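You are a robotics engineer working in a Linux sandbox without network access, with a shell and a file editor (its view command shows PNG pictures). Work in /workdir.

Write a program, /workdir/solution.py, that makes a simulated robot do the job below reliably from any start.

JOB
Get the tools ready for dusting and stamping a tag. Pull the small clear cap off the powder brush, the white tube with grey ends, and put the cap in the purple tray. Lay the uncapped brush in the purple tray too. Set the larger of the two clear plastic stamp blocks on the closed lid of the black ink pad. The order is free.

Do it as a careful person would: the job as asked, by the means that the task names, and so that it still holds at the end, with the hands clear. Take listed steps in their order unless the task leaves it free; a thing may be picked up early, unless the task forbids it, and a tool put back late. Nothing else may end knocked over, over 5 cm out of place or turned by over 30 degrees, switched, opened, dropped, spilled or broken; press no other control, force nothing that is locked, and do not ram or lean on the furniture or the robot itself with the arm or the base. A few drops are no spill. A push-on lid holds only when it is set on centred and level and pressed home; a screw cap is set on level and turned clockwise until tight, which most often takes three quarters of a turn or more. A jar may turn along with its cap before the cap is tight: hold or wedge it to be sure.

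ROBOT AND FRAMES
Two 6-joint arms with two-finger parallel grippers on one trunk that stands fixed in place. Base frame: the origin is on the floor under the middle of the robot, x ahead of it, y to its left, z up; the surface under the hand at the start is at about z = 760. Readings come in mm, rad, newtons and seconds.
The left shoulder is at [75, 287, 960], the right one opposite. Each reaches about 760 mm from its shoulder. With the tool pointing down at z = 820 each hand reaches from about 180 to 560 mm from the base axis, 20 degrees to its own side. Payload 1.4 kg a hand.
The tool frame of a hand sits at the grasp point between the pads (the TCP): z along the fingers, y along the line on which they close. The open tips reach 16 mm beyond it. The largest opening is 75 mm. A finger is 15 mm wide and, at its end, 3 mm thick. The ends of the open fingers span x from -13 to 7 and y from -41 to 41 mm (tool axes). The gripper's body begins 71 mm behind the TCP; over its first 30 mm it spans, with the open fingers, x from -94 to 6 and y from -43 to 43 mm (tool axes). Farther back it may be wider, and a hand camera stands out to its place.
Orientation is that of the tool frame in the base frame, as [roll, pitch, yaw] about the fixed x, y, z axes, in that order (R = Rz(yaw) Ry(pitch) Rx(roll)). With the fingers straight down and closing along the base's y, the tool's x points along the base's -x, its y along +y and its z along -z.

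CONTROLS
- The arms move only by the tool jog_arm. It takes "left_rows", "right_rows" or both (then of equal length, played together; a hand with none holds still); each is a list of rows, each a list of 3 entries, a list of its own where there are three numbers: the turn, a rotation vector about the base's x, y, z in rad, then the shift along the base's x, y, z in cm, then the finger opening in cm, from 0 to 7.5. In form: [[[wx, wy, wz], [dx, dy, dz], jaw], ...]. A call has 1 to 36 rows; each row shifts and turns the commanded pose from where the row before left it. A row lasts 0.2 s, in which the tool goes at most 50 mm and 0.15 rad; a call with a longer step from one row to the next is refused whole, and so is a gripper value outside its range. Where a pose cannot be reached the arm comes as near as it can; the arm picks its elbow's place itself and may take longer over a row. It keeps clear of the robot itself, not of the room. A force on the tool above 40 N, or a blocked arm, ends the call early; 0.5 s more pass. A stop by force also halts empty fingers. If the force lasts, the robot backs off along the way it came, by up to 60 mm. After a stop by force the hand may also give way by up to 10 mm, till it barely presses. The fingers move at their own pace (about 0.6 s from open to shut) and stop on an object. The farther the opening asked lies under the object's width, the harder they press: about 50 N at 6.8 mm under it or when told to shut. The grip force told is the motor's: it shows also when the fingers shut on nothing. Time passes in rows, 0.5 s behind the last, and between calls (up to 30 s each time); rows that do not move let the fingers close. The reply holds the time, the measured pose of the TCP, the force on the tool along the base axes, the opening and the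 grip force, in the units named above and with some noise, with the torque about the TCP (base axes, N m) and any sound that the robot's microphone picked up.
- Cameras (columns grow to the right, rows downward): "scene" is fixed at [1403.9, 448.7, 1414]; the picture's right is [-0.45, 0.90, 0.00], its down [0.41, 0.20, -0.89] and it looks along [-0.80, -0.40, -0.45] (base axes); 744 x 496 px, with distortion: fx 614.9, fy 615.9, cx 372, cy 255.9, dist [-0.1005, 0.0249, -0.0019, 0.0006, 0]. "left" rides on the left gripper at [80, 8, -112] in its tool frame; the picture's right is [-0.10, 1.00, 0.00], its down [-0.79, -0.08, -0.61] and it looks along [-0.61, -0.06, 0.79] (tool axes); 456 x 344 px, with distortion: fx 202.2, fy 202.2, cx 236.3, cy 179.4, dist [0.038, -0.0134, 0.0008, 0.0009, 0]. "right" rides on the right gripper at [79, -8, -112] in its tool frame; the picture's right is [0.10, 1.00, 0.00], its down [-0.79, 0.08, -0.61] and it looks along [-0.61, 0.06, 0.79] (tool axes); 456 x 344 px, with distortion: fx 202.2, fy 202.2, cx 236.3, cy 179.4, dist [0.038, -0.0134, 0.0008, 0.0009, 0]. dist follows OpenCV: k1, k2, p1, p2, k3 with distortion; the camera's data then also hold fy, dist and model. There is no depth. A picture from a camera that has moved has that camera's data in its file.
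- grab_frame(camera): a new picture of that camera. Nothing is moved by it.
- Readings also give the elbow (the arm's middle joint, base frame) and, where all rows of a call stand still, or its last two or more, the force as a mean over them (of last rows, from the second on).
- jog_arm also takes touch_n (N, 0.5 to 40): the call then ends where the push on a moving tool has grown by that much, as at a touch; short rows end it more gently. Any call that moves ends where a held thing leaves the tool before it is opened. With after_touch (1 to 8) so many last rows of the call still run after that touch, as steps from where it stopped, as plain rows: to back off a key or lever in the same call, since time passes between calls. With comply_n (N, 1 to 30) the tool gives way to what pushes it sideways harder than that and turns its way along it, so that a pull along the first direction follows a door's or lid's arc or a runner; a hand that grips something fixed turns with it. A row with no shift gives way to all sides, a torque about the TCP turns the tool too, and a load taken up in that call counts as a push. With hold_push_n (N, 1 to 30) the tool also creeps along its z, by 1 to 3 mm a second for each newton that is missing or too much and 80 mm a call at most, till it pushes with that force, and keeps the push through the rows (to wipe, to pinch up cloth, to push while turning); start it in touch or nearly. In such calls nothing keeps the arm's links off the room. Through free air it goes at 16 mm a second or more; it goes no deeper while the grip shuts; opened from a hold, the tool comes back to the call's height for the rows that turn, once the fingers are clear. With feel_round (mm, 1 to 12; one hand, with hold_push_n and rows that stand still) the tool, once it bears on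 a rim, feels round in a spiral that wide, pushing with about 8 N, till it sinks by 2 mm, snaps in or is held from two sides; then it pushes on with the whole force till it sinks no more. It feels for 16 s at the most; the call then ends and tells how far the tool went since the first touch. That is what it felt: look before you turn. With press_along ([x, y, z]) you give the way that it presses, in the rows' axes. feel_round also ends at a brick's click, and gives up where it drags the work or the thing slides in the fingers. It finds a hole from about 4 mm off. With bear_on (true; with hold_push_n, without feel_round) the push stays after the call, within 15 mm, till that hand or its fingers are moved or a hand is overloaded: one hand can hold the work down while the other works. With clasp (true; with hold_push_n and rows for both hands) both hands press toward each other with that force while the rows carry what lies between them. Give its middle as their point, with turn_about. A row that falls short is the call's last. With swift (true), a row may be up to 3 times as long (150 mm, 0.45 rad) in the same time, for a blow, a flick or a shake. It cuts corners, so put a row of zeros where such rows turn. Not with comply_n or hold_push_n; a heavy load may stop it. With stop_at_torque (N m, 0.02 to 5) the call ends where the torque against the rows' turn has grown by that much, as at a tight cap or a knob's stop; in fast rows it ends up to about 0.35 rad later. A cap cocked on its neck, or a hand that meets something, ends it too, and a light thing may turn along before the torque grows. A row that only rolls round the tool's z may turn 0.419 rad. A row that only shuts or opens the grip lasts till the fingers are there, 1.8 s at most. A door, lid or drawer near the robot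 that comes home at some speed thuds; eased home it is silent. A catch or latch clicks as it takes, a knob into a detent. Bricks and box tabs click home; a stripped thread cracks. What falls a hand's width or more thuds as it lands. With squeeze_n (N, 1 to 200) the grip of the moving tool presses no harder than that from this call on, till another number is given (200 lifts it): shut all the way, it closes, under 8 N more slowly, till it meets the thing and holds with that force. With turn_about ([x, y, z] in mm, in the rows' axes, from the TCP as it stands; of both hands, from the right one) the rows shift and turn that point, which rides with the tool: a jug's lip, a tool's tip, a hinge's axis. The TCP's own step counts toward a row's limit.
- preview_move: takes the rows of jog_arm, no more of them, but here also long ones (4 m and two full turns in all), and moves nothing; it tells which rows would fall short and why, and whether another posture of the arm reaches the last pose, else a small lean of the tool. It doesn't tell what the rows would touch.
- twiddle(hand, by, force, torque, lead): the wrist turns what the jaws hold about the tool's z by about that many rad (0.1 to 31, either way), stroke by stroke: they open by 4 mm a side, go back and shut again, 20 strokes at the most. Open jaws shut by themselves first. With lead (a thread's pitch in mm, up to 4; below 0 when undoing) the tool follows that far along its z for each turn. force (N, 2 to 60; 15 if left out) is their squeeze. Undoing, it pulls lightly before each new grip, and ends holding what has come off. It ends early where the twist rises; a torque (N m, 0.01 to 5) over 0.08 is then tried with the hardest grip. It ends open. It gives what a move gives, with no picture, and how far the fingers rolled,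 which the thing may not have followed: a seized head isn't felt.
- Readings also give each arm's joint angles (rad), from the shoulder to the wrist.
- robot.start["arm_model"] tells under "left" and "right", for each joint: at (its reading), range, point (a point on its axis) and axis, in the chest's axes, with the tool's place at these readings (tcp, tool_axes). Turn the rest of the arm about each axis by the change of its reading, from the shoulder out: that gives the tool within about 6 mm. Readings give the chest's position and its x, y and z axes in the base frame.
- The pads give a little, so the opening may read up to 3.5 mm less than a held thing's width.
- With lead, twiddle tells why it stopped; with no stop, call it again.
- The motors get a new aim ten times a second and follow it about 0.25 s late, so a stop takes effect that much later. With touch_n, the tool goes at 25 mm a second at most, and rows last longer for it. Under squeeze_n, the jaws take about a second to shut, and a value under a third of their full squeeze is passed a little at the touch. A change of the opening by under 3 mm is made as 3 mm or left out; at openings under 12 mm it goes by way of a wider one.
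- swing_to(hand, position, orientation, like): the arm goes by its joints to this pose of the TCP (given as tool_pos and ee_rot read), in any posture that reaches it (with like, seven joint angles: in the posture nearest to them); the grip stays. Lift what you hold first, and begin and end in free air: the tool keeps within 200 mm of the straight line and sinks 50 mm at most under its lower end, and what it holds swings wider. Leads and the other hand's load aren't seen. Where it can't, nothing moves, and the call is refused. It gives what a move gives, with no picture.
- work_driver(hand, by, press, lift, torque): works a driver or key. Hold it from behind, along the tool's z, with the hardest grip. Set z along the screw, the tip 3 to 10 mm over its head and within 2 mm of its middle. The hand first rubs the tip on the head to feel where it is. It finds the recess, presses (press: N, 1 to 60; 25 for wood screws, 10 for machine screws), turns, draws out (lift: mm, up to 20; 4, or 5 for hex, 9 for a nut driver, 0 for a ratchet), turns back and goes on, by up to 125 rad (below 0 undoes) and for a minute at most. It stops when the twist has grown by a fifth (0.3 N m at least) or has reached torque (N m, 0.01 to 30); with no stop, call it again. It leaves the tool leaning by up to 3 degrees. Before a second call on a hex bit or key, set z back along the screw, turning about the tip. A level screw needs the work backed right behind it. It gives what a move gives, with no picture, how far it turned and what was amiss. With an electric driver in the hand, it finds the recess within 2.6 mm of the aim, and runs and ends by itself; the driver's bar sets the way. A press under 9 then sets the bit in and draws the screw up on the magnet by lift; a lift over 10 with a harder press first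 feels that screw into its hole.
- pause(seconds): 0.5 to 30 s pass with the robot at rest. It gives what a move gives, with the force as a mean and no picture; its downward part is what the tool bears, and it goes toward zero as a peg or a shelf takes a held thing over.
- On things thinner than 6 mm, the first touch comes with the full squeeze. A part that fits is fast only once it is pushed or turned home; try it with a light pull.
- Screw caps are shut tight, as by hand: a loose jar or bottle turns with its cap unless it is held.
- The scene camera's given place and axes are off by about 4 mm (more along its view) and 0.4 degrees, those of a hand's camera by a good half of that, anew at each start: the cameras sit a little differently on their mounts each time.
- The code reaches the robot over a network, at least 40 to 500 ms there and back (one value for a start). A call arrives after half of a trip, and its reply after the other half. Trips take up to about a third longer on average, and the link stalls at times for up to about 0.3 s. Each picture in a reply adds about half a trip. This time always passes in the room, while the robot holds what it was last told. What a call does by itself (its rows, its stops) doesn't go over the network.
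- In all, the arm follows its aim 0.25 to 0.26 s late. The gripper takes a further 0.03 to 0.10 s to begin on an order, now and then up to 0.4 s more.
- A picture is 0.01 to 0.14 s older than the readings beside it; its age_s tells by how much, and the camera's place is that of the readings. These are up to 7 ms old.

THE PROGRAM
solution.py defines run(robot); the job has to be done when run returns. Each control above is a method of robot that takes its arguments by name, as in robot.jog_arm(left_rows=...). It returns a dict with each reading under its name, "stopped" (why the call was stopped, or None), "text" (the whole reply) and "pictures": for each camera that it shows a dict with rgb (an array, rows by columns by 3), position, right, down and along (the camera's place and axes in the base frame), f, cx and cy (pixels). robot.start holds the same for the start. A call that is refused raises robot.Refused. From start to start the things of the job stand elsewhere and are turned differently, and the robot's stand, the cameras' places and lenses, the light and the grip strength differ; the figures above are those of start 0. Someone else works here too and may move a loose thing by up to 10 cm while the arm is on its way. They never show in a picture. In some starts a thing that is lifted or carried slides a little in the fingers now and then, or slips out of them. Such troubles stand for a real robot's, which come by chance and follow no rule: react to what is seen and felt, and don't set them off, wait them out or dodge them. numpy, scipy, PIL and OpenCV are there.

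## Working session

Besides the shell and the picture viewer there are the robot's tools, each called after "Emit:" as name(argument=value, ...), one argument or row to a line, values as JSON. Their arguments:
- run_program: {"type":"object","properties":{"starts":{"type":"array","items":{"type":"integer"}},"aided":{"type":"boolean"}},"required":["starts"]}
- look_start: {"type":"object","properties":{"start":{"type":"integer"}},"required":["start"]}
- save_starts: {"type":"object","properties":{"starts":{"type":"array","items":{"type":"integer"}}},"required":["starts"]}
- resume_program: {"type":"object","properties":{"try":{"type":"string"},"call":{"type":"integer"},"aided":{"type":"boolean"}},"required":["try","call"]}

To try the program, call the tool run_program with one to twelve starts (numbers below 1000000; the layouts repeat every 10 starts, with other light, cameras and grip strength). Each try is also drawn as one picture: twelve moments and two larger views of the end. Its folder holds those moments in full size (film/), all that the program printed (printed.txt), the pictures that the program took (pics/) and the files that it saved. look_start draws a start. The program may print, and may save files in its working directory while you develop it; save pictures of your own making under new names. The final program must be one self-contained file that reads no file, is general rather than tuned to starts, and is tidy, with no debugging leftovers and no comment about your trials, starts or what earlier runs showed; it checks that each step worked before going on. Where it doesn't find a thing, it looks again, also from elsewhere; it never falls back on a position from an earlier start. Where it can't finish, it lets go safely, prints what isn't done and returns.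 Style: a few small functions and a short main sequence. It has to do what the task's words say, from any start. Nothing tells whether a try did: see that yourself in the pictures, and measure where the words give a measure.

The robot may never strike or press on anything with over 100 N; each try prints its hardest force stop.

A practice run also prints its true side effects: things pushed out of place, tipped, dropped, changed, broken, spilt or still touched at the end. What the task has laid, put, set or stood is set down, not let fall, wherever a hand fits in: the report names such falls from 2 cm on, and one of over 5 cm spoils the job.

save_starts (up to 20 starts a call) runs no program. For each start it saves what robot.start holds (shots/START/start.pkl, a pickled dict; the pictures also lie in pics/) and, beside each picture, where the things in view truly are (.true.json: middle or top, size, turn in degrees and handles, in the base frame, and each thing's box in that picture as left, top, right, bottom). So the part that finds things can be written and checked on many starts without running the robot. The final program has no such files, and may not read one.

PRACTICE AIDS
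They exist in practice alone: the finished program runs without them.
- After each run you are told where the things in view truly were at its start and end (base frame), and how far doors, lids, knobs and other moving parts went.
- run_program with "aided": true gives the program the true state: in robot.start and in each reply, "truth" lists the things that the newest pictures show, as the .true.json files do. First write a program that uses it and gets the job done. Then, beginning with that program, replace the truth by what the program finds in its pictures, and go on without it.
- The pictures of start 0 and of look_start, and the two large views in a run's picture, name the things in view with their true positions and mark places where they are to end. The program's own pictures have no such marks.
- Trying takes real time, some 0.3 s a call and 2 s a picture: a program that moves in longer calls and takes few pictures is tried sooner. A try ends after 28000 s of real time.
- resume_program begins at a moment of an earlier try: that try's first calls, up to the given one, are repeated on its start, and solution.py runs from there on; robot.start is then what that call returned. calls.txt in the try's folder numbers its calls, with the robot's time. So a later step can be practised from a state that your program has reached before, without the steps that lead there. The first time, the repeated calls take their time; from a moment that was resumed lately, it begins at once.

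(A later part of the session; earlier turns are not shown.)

Emit:
run_program(
  starts=[60,61,62,63,64,65,66,67,68,69],
  aided=true,
)

```text
start 60: the program ran to its end; ended at 317 s after 199 calls; force stops 0; side effects: none; picture: runs/027_start60/film.png
truly, at the start (base frame, mm): anti-static powder brush middle [472.0, -137.0, 776.0], turned -143.0 degrees; powder tray top [607.0, 162.0, 763.0], turned 84.0 degrees; large clear stamp middle [394.0, -18.0, 766.0], turned 178.0 degrees; ink pad lid middle [290.0, -191.0, 772.0], turned -135.0 degrees; gel pen middle [162.0, -621.0, 764.0], turned -137.0 degrees; heat tool cord middle [399.0, -616.0, 768.0]; tweezer arm middle [489.0, -485.0, 768.0], turned to -0.0 degrees (shut 0.0, open 4.0); cross-lock tweezers middle [507.0, -493.0, 770.0], turned -51.0 degrees; gel pen middle [226.0, -704.0, 764.0], turned -128.0 degrees; heat tool middle [539.0, -397.0, 792.0], turned -35.0 degrees; watermark ink pad middle [290.0, -191.0, 767.0], turned -135.0 degrees; heat tool switch middle [531.0, -357.0, 792.0], turned to -0.0 degrees (shut 0.0, open -22.0); powder tray middle [607.0, 162.0, 770.0], turned 84.0 degrees; card strip middle [35.0, -672.0, 760.0], turned -132.0 degrees; card strip middle [81.0, -718.0, 760.0], turned -137.0 degrees; wire stand middle [593.0, -435.0, 773.0], turned to -0.0 degrees (shut 0.0, open 62.0)
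truly, at the end (base frame, mm): anti-static powder brush middle [640.0, 167.0, 779.0], turned 10.0 degrees; powder tray top [611.0, 162.0, 763.0], turned 84.0 degrees; large clear stamp middle [291.0, -196.0, 784.0], turned -131.0 degrees; ink pad lid middle [292.0, -190.0, 772.0], turned -135.0 degrees; watermark ink pad middle [292.0, -190.0, 767.0], turned -135.0 degrees; heat tool switch middle [531.0, -357.0, 792.0], turned to -0.0 degrees (shut 0.0, open -22.0); heat tool middle [539.0, -397.0, 792.0], turned -35.0 degrees; tweezer arm middle [489.0, -485.0, 768.0], turned to -0.0 degrees (shut 0.0, open 4.0); cross-lock tweezers middle [507.0, -493.0, 770.0], turned -51.0 degrees; heat tool cord middle [399.0, -616.0, 768.0]; gel pen middle [162.0, -621.0, 764.0], turned -137.0 degrees; wire stand middle [593.0, -435.0, 773.0], turned to -0.0 degrees (shut 0.0, open 62.0); gel pen middle [226.0, -704.0, 764.0], turned -128.0 degrees; card strip middle [35.0, -672.0, 760.0], turned -132.0 degrees; card strip middle [81.0, -718.0, 760.0], turned -137.0 degrees; brush cap middle [579.0, 116.0, 778.0], turned -40.0 degrees
truly, parts that move: tweezer arm turns from 0 (shut) to 4 (open) degrees: -0 at the start, -0 to -0 on the way, -0 at the end; heat tool switch turns from 0 (shut) to -22 (open) degrees: -0 at the start, -0 to -0 on the way, -0 at the end; wire stand turns from 0 (shut) to 62 (open) degrees: -0 at the start, -0 to -0 on the way, -0 at the end; left powder box latch turns from 0 (shut) to 100 (open) degrees: -0 at the start, -0 to -0 on the way, -0 at the end; right powder box latch turns from 0 (shut) to 100 (open) degrees: -0 at the start, -0 to -0 on the way, -0 at the end
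Setback while trying to set the large stamp on the ink pad: the right hand stopped in row 4 (right hand): the held thing left the tool; the commanded pose is now the measured one
Setback while trying to set the large stamp on the ink pad: the large stamp is not where it was

start 61: the program ran to its end; ended at 329 s after 202 calls; force stops 0; side effects: none; picture: runs/027_start61/film.png
truly, at the start (base frame, mm): anti-static powder brush middle [542.0, -137.0, 776.0], turned -143.0 degrees; powder tray top [682.0, 103.0, 763.0], turned 21.0 degrees; large clear stamp middle [257.0, -128.0, 766.0], turned -96.0 degrees; ink pad lid middle [361.0, -191.0, 772.0], turned -135.0 degrees; gel pen middle [233.0, -621.0, 764.0], turned -137.0 degrees; gel pen middle [296.0, -704.0, 764.0], turned -128.0 degrees; card strip middle [106.0, -672.0, 760.0], turned -132.0 degrees; card strip middle [152.0, -718.0, 760.0], turned -137.0 degrees; heat tool cord middle [470.0, -616.0, 768.0]; watermark ink pad middle [361.0, -191.0, 767.0], turned -135.0 degrees; tweezer arm middle [560.0, -485.0, 768.0], turned to -0.0 degrees (shut 0.0, open 4.0); cross-lock tweezers middle [577.0, -493.0, 770.0], turned -51.0 degrees; powder tray middle [682.0, 103.0, 770.0], turned 21.0 degrees; punch lever middle [318.0, -855.0, 818.0], turned to -0.0 degrees (shut 0.0, open 18.0); circle punch middle [317.0, -854.0, 785.0], turned 135.0 degrees; brush cap middle [565.0, -187.0, 774.0], turned -143.0 degrees
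truly, at the end (base frame, mm): anti-static powder brush middle [707.0, 77.0, 779.0], turned -63.0 degrees; powder tray top [688.0, 104.0, 763.0], turned 21.0 degrees; large clear stamp middle [352.0, -191.0, 783.0], turned -93.0 degrees; ink pad lid middle [361.0, -192.0, 771.0], turned -134.0 degrees; watermark ink pad middle [361.0, -191.0, 767.0], turned -135.0 degrees; gel pen middle [233.0, -621.0, 764.0], turned -137.0 degrees; heat tool cord middle [470.0, -616.0, 768.0]; tweezer arm middle [560.0, -485.0, 768.0], turned to -0.0 degrees (shut 0.0, open 4.0); cross-lock tweezers middle [577.0, -493.0, 770.0], turned -51.0 degrees; heat tool middle [610.0, -397.0, 792.0], turned -35.0 degrees; heat tool switch middle [602.0, -357.0, 792.0], turned to -0.0 degrees (shut 0.0, open -22.0); gel pen middle [296.0, -704.0, 764.0], turned -128.0 degrees; card strip middle [106.0, -672.0, 760.0], turned -132.0 degrees; card strip middle [152.0, -718.0, 760.0], turned -137.0 degrees; wire stand middle [663.0, -435.0, 773.0], turned to -0.0 degrees (shut 0.0, open 62.0)
truly, parts that move: tweezer arm turns from 0 (shut) to 4 (open) degrees: -0 at the start, -0 to -0 on the way, -0 at the end; punch lever turns from 0 (shut) to 18 (open) degrees: -0 at the start, -0 to -0 on the way, -0 at the end; heat tool switch turns from 0 (shut) to -22 (open) degrees: -0 at the start, -0 to -0 on the way, -0 at the end; wire stand turns from 0 (shut) to 62 (open) degrees: -0 at the start, -0 to -0 on the way, -0 at the end; right powder box latch turns from 0 (shut) to 100 (open) degrees: -0 at the start, -0 to -0 on the way, -0 at the end; left powder box latch turns from 0 (shut) to 100 (open) degrees: -0 at the start, -0 to -0 on the way, -0 at the end
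Setback while trying to set the large stamp on the ink pad: the right hand stopped in row 7 (right hand): the held thing left the tool; the commanded pose is now the measured one

start 62: the program ran to its end; ended at 212 s after 151 calls; force stops 0; side effects: none; picture: runs/027_start62/film.png
truly, at the start (base frame, mm): anti-static powder brush middle [542.0, -137.0, 776.0], turned -143.0 degrees; powder tray top [636.0, 232.0, 763.0], turned 42.0 degrees; large clear stamp middle [397.0, -76.0, 766.0], turned 100.0 degrees; ink pad lid middle [361.0, -191.0, 772.0], turned -135.0 degrees; gel pen middle [233.0, -621.0, 764.0], turned -137.0 degrees; gel pen middle [296.0, -704.0, 764.0], turned -128.0 degrees; heat tool cord middle [470.0, -616.0, 768.0]; card strip middle [106.0, -672.0, 760.0], turned -132.0 degrees; card strip middle [152.0, -718.0, 760.0], turned -137.0 degrees; watermark ink pad middle [361.0, -191.0, 767.0], turned -135.0 degrees; tweezer arm middle [560.0, -485.0, 768.0], turned to -0.0 degrees (shut 0.0, open 4.0); cross-lock tweezers middle [577.0, -493.0, 770.0], turned -51.0 degrees; heat tool middle [610.0, -397.0, 792.0], turned -35.0 degrees; heat tool switch middle [602.0, -357.0, 792.0], turned to -0.0 degrees (shut 0.0, open -22.0); powder tray middle [636.0, 232.0, 770.0], turned 42.0 degrees; punch lever middle [318.0, -855.0, 818.0], turned to -0.0 degrees (shut 0.0, open 18.0)
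truly, at the end (base frame, mm): anti-static powder brush middle [639.0, 213.0, 779.0], turned 109.0 degrees; powder tray top [633.0, 228.0, 763.0], turned 41.0 degrees; large clear stamp middle [359.0, -190.0, 784.0], turned 97.0 degrees; ink pad lid middle [361.0, -191.0, 772.0], turned -135.0 degrees; watermark ink pad middle [361.0, -191.0, 767.0], turned -135.0 degrees; gel pen middle [233.0, -621.0, 764.0], turned -137.0 degrees; tweezer arm middle [560.0, -485.0, 768.0], turned to -0.0 degrees (shut 0.0, open 4.0); heat tool cord middle [470.0, -616.0, 768.0]; cross-lock tweezers middle [577.0, -493.0, 770.0], turned -51.0 degrees; heat tool middle [610.0, -397.0, 792.0], turned -35.0 degrees; heat tool switch middle [602.0, -357.0, 792.0], turned to -0.0 degrees (shut 0.0, open -22.0); gel pen middle [296.0, -704.0, 764.0], turned -128.0 degrees; card strip middle [106.0, -672.0, 760.0], turned -132.0 degrees; brush cap middle [577.0, 218.0, 778.0], turned -35.0 degrees; card strip middle [152.0, -718.0, 760.0], turned -137.0 degrees; powder tray middle [633.0, 228.0, 770.0], turned 41.0 degrees
truly, parts that move: tweezer arm turns from 0 (shut) to 4 (open) degrees: -0 at the start, -0 to -0 on the way, -0 at the end; heat tool switch turns from 0 (shut) to -22 (open) degrees: -0 at the start, -0 to -0 on the way, -0 at the end; punch lever turns from 0 (shut) to 18 (open) degrees: -0 at the start, -0 to -0 on the way, -0 at the end; wire stand turns from 0 (shut) to 62 (open) degrees: -0 at the start, -0 to -0 on the way, -0 at the end; right powder box latch turns from 0 (shut) to 100 (open) degrees: -0 at the start, -0 to -0 on the way, -0 at the end; left powder box latch turns from 0 (shut) to 100 (open) degrees: -0 at the start, -0 to -0 on the way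, -0 at the end

start 63: the program ran to its end; ended at 214 s after 154 calls; force stops 0; side effects: none; picture: runs/027_start63/film.png
truly, at the start (base frame, mm): anti-static powder brush middle [472.0, -137.0, 776.0], turned -143.0 degrees; powder tray top [532.0, 168.0, 763.0], turned -21.0 degrees; large clear stamp middle [369.0, 47.0, 766.0], turned -142.0 degrees; ink pad lid middle [290.0, -191.0, 772.0], turned -135.0 degrees; gel pen middle [162.0, -621.0, 764.0], turned -137.0 degrees; heat tool cord middle [399.0, -616.0, 768.0]; powder tray middle [532.0, 168.0, 770.0], turned -21.0 degrees; tweezer arm middle [489.0, -485.0, 768.0], turned to -0.0 degrees (shut 0.0, open 4.0); cross-lock tweezers middle [507.0, -493.0, 770.0], turned -51.0 degrees; gel pen middle [226.0, -705.0, 764.0], turned -128.0 degrees; heat tool middle [539.0, -397.0, 792.0], turned -35.0 degrees; heat tool switch middle [531.0, -357.0, 792.0], turned to -0.0 degrees (shut 0.0, open -22.0); watermark ink pad middle [290.0, -191.0, 767.0], turned -135.0 degrees; card strip middle [35.0, -672.0, 760.0], turned -132.0 degrees; card strip middle [81.0, -718.0, 760.0], turned -137.0 degrees; brush cap middle [494.0, -187.0, 774.0], turned -143.0 degrees
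truly, at the end (base frame, mm): anti-static powder brush middle [534.0, 188.0, 779.0], turned 82.0 degrees; powder tray top [532.0, 168.0, 763.0], turned -21.0 degrees; large clear stamp middle [285.0, -193.0, 784.0], turned -126.0 degrees; ink pad lid middle [290.0, -191.0, 772.0], turned -135.0 degrees; watermark ink pad middle [290.0, -191.0, 767.0], turned -135.0 degrees; tweezer arm middle [489.0, -485.0, 768.0], turned to -0.0 degrees (shut 0.0, open 4.0); heat tool middle [539.0, -397.0, 792.0], turned -35.0 degrees; heat tool switch middle [531.0, -357.0, 792.0], turned to -0.0 degrees (shut 0.0, open -22.0); cross-lock tweezers middle [507.0, -493.0, 770.0], turned -51.0 degrees; heat tool cord middle [399.0, -616.0, 768.0]; gel pen middle [162.0, -621.0, 764.0], turned -137.0 degrees; brush cap middle [478.0, 162.0, 778.0], turned -96.0 degrees; wire stand middle [593.0, -435.0, 773.0], turned to -0.0 degrees (shut 0.0, open 62.0); gel pen middle [226.0, -705.0, 764.0], turned -128.0 degrees; powder tray middle [532.0, 168.0, 770.0], turned -21.0 degrees; card strip middle [35.0, -672.0, 760.0], turned -132.0 degrees
truly, parts that move: tweezer arm turns from 0 (shut) to 4 (open) degrees: -0 at the start, -0 to -0 on the way, -0 at the end; heat tool switch turns from 0 (shut) to -22 (open) degrees: -0 at the start, -0 to -0 on the way, -0 at the end; wire stand turns from 0 (shut) to 62 (open) degrees: -0 at the start, -0 to -0 on the way, -0 at the end; left powder box latch turns from 0 (shut) to 100 (open) degrees: -0 at the start, -0 to -0 on the way, -0 at the end; right powder box latch turns from 0 (shut) to 100 (open) degrees: -0 at the start, -0 to -0 on the way, -0 at the end

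start 64: the program ran to its end; ended at 327 s after 176 calls; force stops 0; side effects: none; picture: runs/027_start64/film.png
truly, at the start (base frame, mm): anti-static powder brush middle [542.0, -66.0, 776.0], turned -143.0 degrees; powder tray top [662.0, 228.0, 763.0], turned 59.0 degrees; large clear stamp middle [392.0, 82.0, 766.0], turned 131.0 degrees; ink pad lid middle [361.0, -120.0, 772.0], turned -135.0 degrees; watermark ink pad middle [361.0, -120.0, 767.0], turned -135.0 degrees; brush cap middle [565.0, -116.0, 774.0], turned -143.0 degrees; heat tool switch middle [602.0, -286.0, 792.0], turned to -0.0 degrees (shut 0.0, open -22.0); heat tool middle [610.0, -326.0, 792.0], turned -35.0 degrees; tweezer arm middle [560.0, -414.0, 768.0], turned to -0.0 degrees (shut 0.0, open 4.0); cross-lock tweezers middle [577.0, -422.0, 770.0], turned -51.0 degrees; powder tray middle [662.0, 228.0, 770.0], turned 59.0 degrees
truly, at the end (base frame, mm): anti-static powder brush middle [693.0, 215.0, 779.0], turned -27.0 degrees; powder tray top [663.0, 229.0, 763.0], turned 59.0 degrees; large clear stamp middle [359.0, -119.0, 784.0], turned 131.0 degrees; ink pad lid middle [362.0, -123.0, 772.0], turned -135.0 degrees; gel pen middle [233.0, -550.0, 764.0], turned -137.0 degrees; heat tool cord middle [470.0, -545.0, 768.0]; watermark ink pad middle [362.0, -123.0, 767.0], turned -135.0 degrees; gel pen middle [296.0, -634.0, 764.0], turned -128.0 degrees; tweezer arm middle [560.0, -414.0, 768.0], turned to -0.0 degrees (shut 0.0, open 4.0); cross-lock tweezers middle [577.0, -422.0, 770.0], turned -51.0 degrees; card strip middle [152.0, -647.0, 760.0], turned -137.0 degrees; heat tool middle [610.0, -326.0, 792.0], turned -35.0 degrees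; brush cap middle [615.0, 201.0, 778.0], turned -25.0 degrees; punch lever middle [318.0, -785.0, 818.0], turned to -0.0 degrees (shut 0.0, open 18.0); circle punch middle [317.0, -784.0, 785.0], turned 135.0 degrees
truly, parts that move: heat tool switch turns from 0 (shut) to -22 (open) degrees: -0 at the start, -0 to -0 on the way, -0 at the end; tweezer arm turns from 0 (shut) to 4 (open) degrees: -0 at the start, -0 to -0 on the way, -0 at the end; wire stand turns from 0 (shut) to 62 (open) degrees: -0 at the start, -0 to -0 on the way, -0 at the end; punch lever turns from 0 (shut) to 18 (open) degrees: -0 at the start, -0 to -0 on the way, -0 at the end; right powder box latch turns from 0 (shut) to 100 (open) degrees: -0 at the start, -0 to -0 on the way, -0 at the end; left powder box latch turns from 0 (shut) to 100 (open) degrees: -0 at the start, -0 to -0 on the way, -0 at the end
Setback while trying to lay the brush in the tray: the brush is not where it was

start 65: the program ran to its end; ended at 209 s after 147 calls; force stops 0; side effects: none; picture: runs/027_start65/film.png
truly, at the start (base frame, mm): anti-static powder brush middle [472.0, -66.0, 776.0], turned -143.0 degrees; powder tray top [540.0, 130.0, 763.0], turned 162.0 degrees; large clear stamp middle [267.0, 26.0, 766.0], turned -31.0 degrees; ink pad lid middle [290.0, -120.0, 772.0], turned -135.0 degrees; watermark ink pad middle [290.0, -120.0, 767.0], turned -135.0 degrees; brush cap middle [494.0, -116.0, 774.0], turned -143.0 degrees; powder tray middle [540.0, 130.0, 770.0], turned 162.0 degrees; heat tool switch middle [531.0, -286.0, 792.0], turned to -0.0 degrees (shut 0.0, open -22.0); heat tool middle [539.0, -326.0, 792.0], turned -35.0 degrees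; cross-lock tweezers middle [507.0, -422.0, 770.0], turned -51.0 degrees; tweezer arm middle [489.0, -414.0, 768.0], turned to -0.0 degrees (shut 0.0, open 4.0); wire stand middle [593.0, -364.0, 773.0], turned to -0.0 degrees (shut 0.0, open 62.0); craft mat middle [672.0, -247.0, 761.0], turned -135.0 degrees; right powder box latch middle [712.0, -168.0, 811.0], turned to -0.0 degrees (shut 0.0, open 100.0)
truly, at the end (base frame, mm): anti-static powder brush middle [545.0, 138.0, 779.0], turned -102.0 degrees; powder tray top [538.0, 131.0, 763.0], turned 162.0 degrees; large clear stamp middle [291.0, -123.0, 784.0], turned -35.0 degrees; ink pad lid middle [290.0, -120.0, 772.0], turned -135.0 degrees; gel pen middle [162.0, -550.0, 764.0], turned -137.0 degrees; heat tool cord middle [399.0, -545.0, 768.0]; tweezer arm middle [489.0, -414.0, 768.0], turned to -0.0 degrees (shut 0.0, open 4.0); cross-lock tweezers middle [507.0, -422.0, 770.0], turned -51.0 degrees; heat tool middle [539.0, -326.0, 792.0], turned -35.0 degrees; watermark ink pad middle [290.0, -120.0, 767.0], turned -135.0 degrees; heat tool switch middle [531.0, -286.0, 792.0], turned to -0.0 degrees (shut 0.0, open -22.0); gel pen middle [226.0, -634.0, 764.0], turned -128.0 degrees; wire stand middle [593.0, -364.0, 773.0], turned to -0.0 degrees (shut 0.0, open 62.0); card strip middle [35.0, -601.0, 760.0], turned -132.0 degrees; brush cap middle [480.0, 126.0, 778.0], turned -97.0 degrees; card strip middle [81.0, -647.0, 760.0], turned -137.0 degrees
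truly, parts that move: heat tool switch turns from 0 (shut) to -22 (open) degrees: -0 at the start, -0 to -0 on the way, -0 at the end; tweezer arm turns from 0 (shut) to 4 (open) degrees: -0 at the start, -0 to -0 on the way, -0 at the end; wire stand turns from 0 (shut) to 62 (open) degrees: -0 at the start, -0 to -0 on the way, -0 at the end; right powder box latch turns from 0 (shut) to 100 (open) degrees: -0 at the start, -0 to -0 on the way, -0 at the end; left powder box latch turns from 0 (shut) to 100 (open) degrees: -0 at the start, -0 to -0 on the way, -0 at the end

start 66: the program ran to its end; ended at 221 s after 151 calls; force stops 0; side effects: none; picture: runs/027_start66/film.png
truly, at the start (base frame, mm): anti-static powder brush middle [507.0, -102.0, 776.0], turned -143.0 degrees; powder tray top [589.0, 244.0, 763.0], turned -159.0 degrees; large clear stamp middle [366.0, 47.0, 766.0], turned 91.0 degrees; ink pad lid middle [325.0, -155.0, 772.0], turned -135.0 degrees; gel pen middle [197.0, -585.0, 764.0], turned -137.0 degrees; heat tool cord middle [434.0, -581.0, 768.0]; gel pen middle [261.0, -669.0, 764.0], turned -128.0 degrees; tweezer arm middle [525.0, -450.0, 768.0], turned to -0.0 degrees (shut 0.0, open 4.0); cross-lock tweezers middle [542.0, -458.0, 770.0], turned -51.0 degrees; card strip middle [71.0, -636.0, 760.0], turned -132.0 degrees; heat tool middle [575.0, -362.0, 792.0], turned -35.0 degrees; card strip middle [117.0, -682.0, 760.0], turned -137.0 degrees; watermark ink pad middle [325.0, -155.0, 767.0], turned -135.0 degrees; heat tool switch middle [566.0, -321.0, 792.0], turned to -0.0 degrees (shut 0.0, open -22.0); powder tray middle [589.0, 244.0, 770.0], turned -159.0 degrees; punch lever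 middle [283.0, -820.0, 818.0], turned to -0.0 degrees (shut 0.0, open 18.0)
truly, at the end (base frame, mm): anti-static powder brush middle [588.0, 252.0, 779.0], turned -64.0 degrees; powder tray top [589.0, 244.0, 763.0], turned -159.0 degrees; large clear stamp middle [322.0, -155.0, 784.0], turned 94.0 degrees; ink pad lid middle [325.0, -155.0, 772.0], turned -135.0 degrees; gel pen middle [197.0, -585.0, 764.0], turned -137.0 degrees; watermark ink pad middle [325.0, -155.0, 767.0], turned -135.0 degrees; heat tool cord middle [434.0, -581.0, 768.0]; tweezer arm middle [525.0, -450.0, 768.0], turned to -0.0 degrees (shut 0.0, open 4.0); cross-lock tweezers middle [542.0, -458.0, 770.0], turned -51.0 degrees; heat tool middle [575.0, -362.0, 792.0], turned -35.0 degrees; heat tool switch middle [566.0, -321.0, 792.0], turned to -0.0 degrees (shut 0.0, open -22.0); gel pen middle [261.0, -669.0, 764.0], turned -128.0 degrees; card strip middle [71.0, -636.0, 760.0], turned -132.0 degrees; brush cap middle [558.0, 194.0, 778.0], turned -70.0 degrees; card strip middle [117.0, -682.0, 760.0], turned -137.0 degrees; powder tray middle [589.0, 244.0, 770.0], turned -159.0 degrees
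truly, parts that move: tweezer arm turns from 0 (shut) to 4 (open) degrees: -0 at the start, -0 to -0 on the way, -0 at the end; heat tool switch turns from 0 (shut) to -22 (open) degrees: -0 at the start, -0 to -0 on the way, -0 at the end; punch lever turns from 0 (shut) to 18 (open) degrees: -0 at the start, -0 to -0 on the way, -0 at the end; left powder box latch turns from 0 (shut) to 100 (open) degrees: -0 at the start, -0 to -0 on the way, -0 at the end; wire stand turns from 0 (shut) to 62 (open) degrees: -0 at the start, -0 to -0 on the way, -0 at the end; right powder box latch turns from 0 (shut) to 100 (open) degrees: -0 at the start, -0 to -0 on the way, -0 at the end
Setback while trying to set the large stamp on the ink pad: the large stamp has moved

start 67: the program ran to its end; ended at 271 s after 182 calls; force stops 0; side effects: none; picture: runs/027_start67/film.png
truly, at the start (base frame, mm): anti-static powder brush middle [507.0, -173.0, 776.0], turned -143.0 degrees; powder tray top [655.0, 92.0, 763.0], turned -116.0 degrees; large clear stamp middle [237.0, -139.0, 766.0], turned 121.0 degrees; ink pad lid middle [325.0, -226.0, 772.0], turned -135.0 degrees; watermark ink pad middle [325.0, -226.0, 767.0], turned -135.0 degrees; brush cap middle [529.0, -222.0, 774.0], turned -143.0 degrees; heat tool switch middle [566.0, -392.0, 792.0], turned to -0.0 degrees (shut 0.0, open -22.0); heat tool middle [575.0, -432.0, 792.0], turned -35.0 degrees; cross-lock tweezers middle [542.0, -528.0, 770.0], turned -51.0 degrees; tweezer arm middle [525.0, -520.0, 768.0], turned to -0.0 degrees (shut 0.0, open 4.0); powder tray middle [655.0, 92.0, 770.0], turned -116.0 degrees
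truly, at the end (base frame, mm): anti-static powder brush middle [676.0, 75.0, 779.0], turned -40.0 degrees; powder tray top [655.0, 95.0, 763.0], turned -116.0 degrees; large clear stamp middle [324.0, -228.0, 784.0], turned 124.0 degrees; ink pad lid middle [325.0, -226.0, 772.0], turned -135.0 degrees; watermark ink pad middle [325.0, -226.0, 767.0], turned -135.0 degrees; heat tool switch middle [566.0, -392.0, 792.0], turned to -0.0 degrees (shut 0.0, open -22.0); heat tool middle [575.0, -432.0, 792.0], turned -35.0 degrees; tweezer arm middle [525.0, -520.0, 768.0], turned to -0.0 degrees (shut 0.0, open 4.0); cross-lock tweezers middle [542.0, -528.0, 770.0], turned -51.0 degrees; heat tool cord middle [434.0, -651.0, 768.0]; wire stand middle [628.0, -470.0, 773.0], turned to -0.0 degrees (shut 0.0, open 62.0)
truly, parts that move: heat tool switch turns from 0 (shut) to -22 (open) degrees: -0 at the start, -0 to -0 on the way, -0 at the end; tweezer arm turns from 0 (shut) to 4 (open) degrees: -0 at the start, -0 to -0 on the way, -0 at the end; wire stand turns from 0 (shut) to 62 (open) degrees: -0 at the start, -0 to -0 on the way, -0 at the end; right powder box latch turns from 0 (shut) to 100 (open) degrees: -0 at the start, -0 to -0 on the way, -0 at the end; left powder box latch turns from 0 (shut) to 100 (open) degrees: -0 at the start, -0 to -0 on the way, -0 at the end
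Setback while trying to set the large stamp on the ink pad: the large stamp is not where it was

start 68: the program ran to its end; ended at 254 s after 159 calls; force stops 0; side effects: none; picture: runs/027_start68/film.png
truly, at the start (base frame, mm): anti-static powder brush middle [507.0, -102.0, 776.0], turned -143.0 degrees; powder tray top [517.0, 173.0, 763.0], turned 125.0 degrees; large clear stamp middle [254.0, -90.0, 766.0], turned -107.0 degrees; ink pad lid middle [325.0, -155.0, 772.0], turned -135.0 degrees; watermark ink pad middle [325.0, -155.0, 767.0], turned -135.0 degrees; powder tray middle [517.0, 173.0, 770.0], turned 125.0 degrees; brush cap middle [529.0, -151.0, 774.0], turned -143.0 degrees; heat tool switch middle [566.0, -321.0, 792.0], turned to -0.0 degrees (shut 0.0, open -22.0); heat tool middle [575.0, -362.0, 792.0], turned -35.0 degrees; cross-lock tweezers middle [542.0, -458.0, 770.0], turned -51.0 degrees; tweezer arm middle [525.0, -450.0, 768.0], turned to -0.0 degrees (shut 0.0, open 4.0)
truly, at the end (base frame, mm): anti-static powder brush middle [523.0, 175.0, 779.0], turned -140.0 degrees; powder tray top [517.0, 173.0, 763.0], turned 125.0 degrees; large clear stamp middle [323.0, -156.0, 784.0], turned -107.0 degrees; ink pad lid middle [325.0, -155.0, 772.0], turned -135.0 degrees; gel pen middle [197.0, -585.0, 764.0], turned -137.0 degrees; watermark ink pad middle [325.0, -155.0, 767.0], turned -135.0 degrees; brush cap middle [467.0, 201.0, 778.0], turned -89.0 degrees; heat tool cord middle [434.0, -581.0, 768.0]; tweezer arm middle [525.0, -450.0, 768.0], turned to -0.0 degrees (shut 0.0, open 4.0); cross-lock tweezers middle [542.0, -458.0, 770.0], turned -51.0 degrees; heat tool middle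 [575.0, -362.0, 792.0], turned -35.0 degrees; heat tool switch middle [566.0, -321.0, 792.0], turned to -0.0 degrees (shut 0.0, open -22.0); gel pen middle [261.0, -669.0, 764.0], turned -128.0 degrees; powder tray middle [517.0, 173.0, 770.0], turned 125.0 degrees; card strip middle [117.0, -682.0, 760.0], turned -137.0 degrees; wire stand middle [628.0, -400.0, 773.0], turned to -0.0 degrees (shut 0.0, open 62.0)
truly, parts that move: heat tool switch turns from 0 (shut) to -22 (open) degrees: -0 at the start, -0 to -0 on the way, -0 at the end; tweezer arm turns from 0 (shut) to 4 (open) degrees: -0 at the start, -0 to -0 on the way, -0 at the end; wire stand turns from 0 (shut) to 62 (open) degrees: -0 at the start, -0 to -0 on the way, -0 at the end; right powder box latch turns from 0 (shut) to 100 (open) degrees: -0 at the start, -0 to -0 on the way, -0 at the end; left powder box latch turns from 0 (shut) to 100 (open) degrees: -0 at the start, -0 to -0 on the way, -0 at the end

start 69: the program ran to its end; ended at 256 s after 150 calls; force stops 0; side effects: none; picture: runs/027_start69/film.png
truly, at the start (base frame, mm): anti-static powder brush middle [472.0, -137.0, 776.0], turned -143.0 degrees; powder tray top [626.0, 128.0, 763.0], turned -145.0 degrees; large clear stamp middle [386.0, 28.0, 766.0], turned 72.0 degrees; ink pad lid middle [290.0, -191.0, 772.0], turned -135.0 degrees; gel pen middle [162.0, -621.0, 764.0], turned -137.0 degrees; heat tool cord middle [399.0, -616.0, 768.0]; gel pen middle [226.0, -704.0, 764.0], turned -128.0 degrees; tweezer arm middle [489.0, -485.0, 768.0], turned to -0.0 degrees (shut 0.0, open 4.0); cross-lock tweezers middle [507.0, -493.0, 770.0], turned -51.0 degrees; heat tool middle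 [539.0, -397.0, 792.0], turned -35.0 degrees; card strip middle [35.0, -672.0, 760.0], turned -132.0 degrees; heat tool switch middle [531.0, -357.0, 792.0], turned to -0.0 degrees (shut 0.0, open -22.0); card strip middle [81.0, -718.0, 760.0], turned -137.0 degrees; watermark ink pad middle [290.0, -191.0, 767.0], turned -135.0 degrees; powder tray middle [626.0, 128.0, 770.0], turned -145.0 degrees; wire stand middle [593.0, -435.0, 773.0], turned to -0.0 degrees (shut 0.0, open 62.0)
truly, at the end (base frame, mm): anti-static powder brush middle [640.0, 109.0, 779.0], turned -65.0 degrees; powder tray top [627.0, 128.0, 763.0], turned -145.0 degrees; large clear stamp middle [280.0, -192.0, 784.0], turned 77.0 degrees; ink pad lid middle [290.0, -190.0, 772.0], turned -135.0 degrees; watermark ink pad middle [290.0, -190.0, 767.0], turned -135.0 degrees; tweezer arm middle [489.0, -485.0, 768.0], turned to -0.0 degrees (shut 0.0, open 4.0); cross-lock tweezers middle [507.0, -493.0, 770.0], turned -51.0 degrees; heat tool middle [539.0, -397.0, 792.0], turned -35.0 degrees; heat tool switch middle [531.0, -357.0, 792.0], turned to -0.0 degrees (shut 0.0, open -22.0); gel pen middle [162.0, -621.0, 764.0], turned -137.0 degrees; heat tool cord middle [399.0, -616.0, 768.0]; wire stand middle [593.0, -435.0, 773.0], turned to -0.0 degrees (shut 0.0, open 62.0); gel pen middle [226.0, -704.0, 764.0], turned -128.0 degrees; card strip middle [35.0, -672.0, 760.0], turned -132.0 degrees; card strip middle [81.0, -718.0, 760.0], turned -137.0 degrees; brush cap middle [574.0, 123.0, 778.0], turned 12.0 degrees
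truly, parts that move: tweezer arm turns from 0 (shut) to 4 (open) degrees: -0 at the start, -0 to -0 on the way, -0 at the end; heat tool switch turns from 0 (shut) to -22 (open) degrees: -0 at the start, -0 to -0 on the way, -0 at the end; wire stand turns from 0 (shut) to 62 (open) degrees: -0 at the start, -0 to -0 on the way, -0 at the end; punch lever turns from 0 (shut) to 18 (open) degrees: -0 at the start, -0 to -0 on the way, -0 at the end; left powder box latch turns from 0 (shut) to 100 (open) degrees: -0 at the start, -0 to -0 on the way, -0 at the end; right powder box latch turns from 0 (shut) to 100 (open) degrees: -0 at the start, -0 to -0 on the way, -0 at the end
```

```bash
cd /workdir && python tmp/sumr.py 027 | cut -c1-170 | head -70
```

```text
== 027_start60 [198 t307 p36
   [19 t35 p3] STOP jog_arm stopped in row 4 (right hand): the held thing left the tool set_stamp/fetch/pick/move/_pl2 {'left': ([270 [('270.0, 380.2, 951.4', '75.2'), ('
   [30 t59 p7] search right large stamp None 0.00 
   [30 t59 p7] SETBACK the large stamp is not where it was set_stamp/fetch/pick/see
   [157 t256 p29] search left brush [411. -86. 777.] 0.98 [ -2.7 -39.6   1.3]
   grips 60.4 59.2 29.6 19.2 30.4 | touch -2. -2.1 3.2 0.6 | lies  [[-1, 2, -2]]  [[-59, 19, -3]]  [[-53, -34, 2], [57, -24, 2]]
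== 027_start61 [201 t318 p33
   [22 t41 p3] STOP jog_arm stopped in row 7 (right hand): the held thing left the tool set_stamp/approach/travel/_pl2 {'left': ([268 [('268.4, 381.9, 951.0', '75.0'), ('
   [28 t50 p4] search scene large stamp None 0.00 
   [32 t56 p6] LIES large stamp False [[-10.0, 51.0, -2.0]]
   [173 t278 p29] search left brush [436. -30. 771.] 0.32 [ 0.3  2.  -4.2]
   grips 60.5 61.6 31.1 20.4 30.5 | touch 3.8 3.5 -6.3 7. | lies  [[-4, 5, -2]]  [[-35, 9, -3]]  [[-58, -31, 2], [52, -31, 2]]
== 027_start62 [150 t206 p26
   [52 t66 p10] refit right brush 0.73 [-4.5  8.6 -0.7] 7 deg
   [119 t172 p22] search left brush [449. -21. 765.] 0.42 [ 1.9  0.6 -4.6]
   grips 59.8 30.5 19.9 31.0 | touch 0. -0.1 -3.6 6.9 | lies  [[0, 1, -2]]  [[-49, 34, -3]]  [[-71, -12, 2], [39, -19, 2]]
== 027_start63 [153 t209 p29
   [41 t63 p8] search right brush [ 469. -133.  770.] 0.95 [-36.3  -7.2  -6.2]
   grips 60.5 30.5 19.6 29.1 | touch 1.4 0.1 -5. -3.1 | lies  [[-3, 1, -2]]  [[48, 33, -3]]  [[-57, -21, 2], [53, -18, 2]]
== 027_start64 [175 t317 p40
   [3 t8 p0] search scene ink pad None 0.00 
   [3 t8 p0] search scene brush None 0.00 
   [4 t8 p1] search scene ink pad None 0.00 
   [41 t67 p10] search scene brush None 0.00 
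   [43 t72 p11] search right brush None 0.00 
   [45 t77 p12] search right brush None 0.00 
   [47 t82 p13] search right brush None 0.00 
   [49 t89 p14] search right brush None 0.00 
   [54 t104 p16] search right brush [542. -53. 782.] 0.79 [-62.6 -62.6   5.6]
   [136 t246 p30] search left brush None 0.00 
   [136 t246 p30] SETBACK the brush is not where it was stow_brush/fetch/pick/see
   [138 t254 p31] search scene brush None 0.00 
   [140 t262 p32] search left brush None 0.00 
   grips 61.9 30.3 20.4 30.3 | touch -0. 0.4 1.7 6.3 | lies  [[1, 6, -2]]  [[-48, 24, -3]]  [[-58, -32, 2], [52, -33, 2]]
== 027_start65 [146 t204 p27
   grips 60.8 30.2 20.2 30.2 | touch 1.5 3.2 -3.2 2.5 | lies  [[-1, -2, -2]]  [[-54, -24, -3]]  [[-56, 11, 2], [54, 8, 2]]
== 027_start66 [150 t216 p28
   [9 t19 p2] search right large stamp [406. -26. 762.] 0.95 [ 40.7 -83.9  -7.2]
   [9 t19 p2] SETBACK the large stamp has moved set_stamp/fetch/pick/approach
   grips 61.4 31.0 18.0 31.0 | touch 0.8 5.9 -6. 2.6 | lies  [[-1, 1, -2]]  [[-47, -40, -3]]  [[-56, 5, 2], [54, 7, 2]]
== 027_start67 [181 t262 p34
   [10 t30 p3] search right large stamp None 0.00 
   [10 t30 p3] SETBACK the large stamp is not where it was set_stamp/fetch/pick/see
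   [16 t42 p5] LIES large stamp False [[-49.0, 84.0, -2.0]]
   [160 t241 p31] search left tray [665.  97. 733.] 0.44 [  3.5   2.6 -40.6]
   [162 t244 p32] search left tray [655.  87. 776.] 0.47 [ -9.2 -10.4  42.9]
   grips 60.8 30.7 20.3 29.4 | touch 1.3 1.1 -5.9 -0.3 | lies  [[-1, 1, -2]]  [[-53, 16, -3]]  [[51, -35, 2], [-59, -23, 2]]
== 027_start68 [158 t249 p32
   [3 t8 p0] search scene ink pad None 0.00 
   [3 t8 p0] search scene brush None 0.00 
   [37 t59 p9] search scene brush None 0.00 
   [39 t64 p10] search right brush None 0.00 
   [127 t207 p25] search left brush [409. -20. 780.] 0.89 [  2.  -31.1   4.4]
   grips 60.2 30.5 20.2 29.7 | touch 0.8 -2.3 -1.7 0.9 | lies  [[-1, 3, -2]]  [[45, 32, -3]]  [[57, -4, 2], [-53, -7, 2]]
== 027_start69 [149 t248 p27
   [77 t136 p16] search left tray [663. 116. 750.] 0.70 [ 42.3 -13.6 -23.9]
   [79 t143 p17] search left tray [627. 130. 771.] 0.76 [-35.6  14.2  21. ]
   grips 59.4 30.5 20.2 29.4 | touch 4.6 1.2 -3.2 3.6 | lies  [[-7, 4, -2]]  [[-45, 23, -3]]  [[63, -29, 2], [-47, -21, 2]]
```

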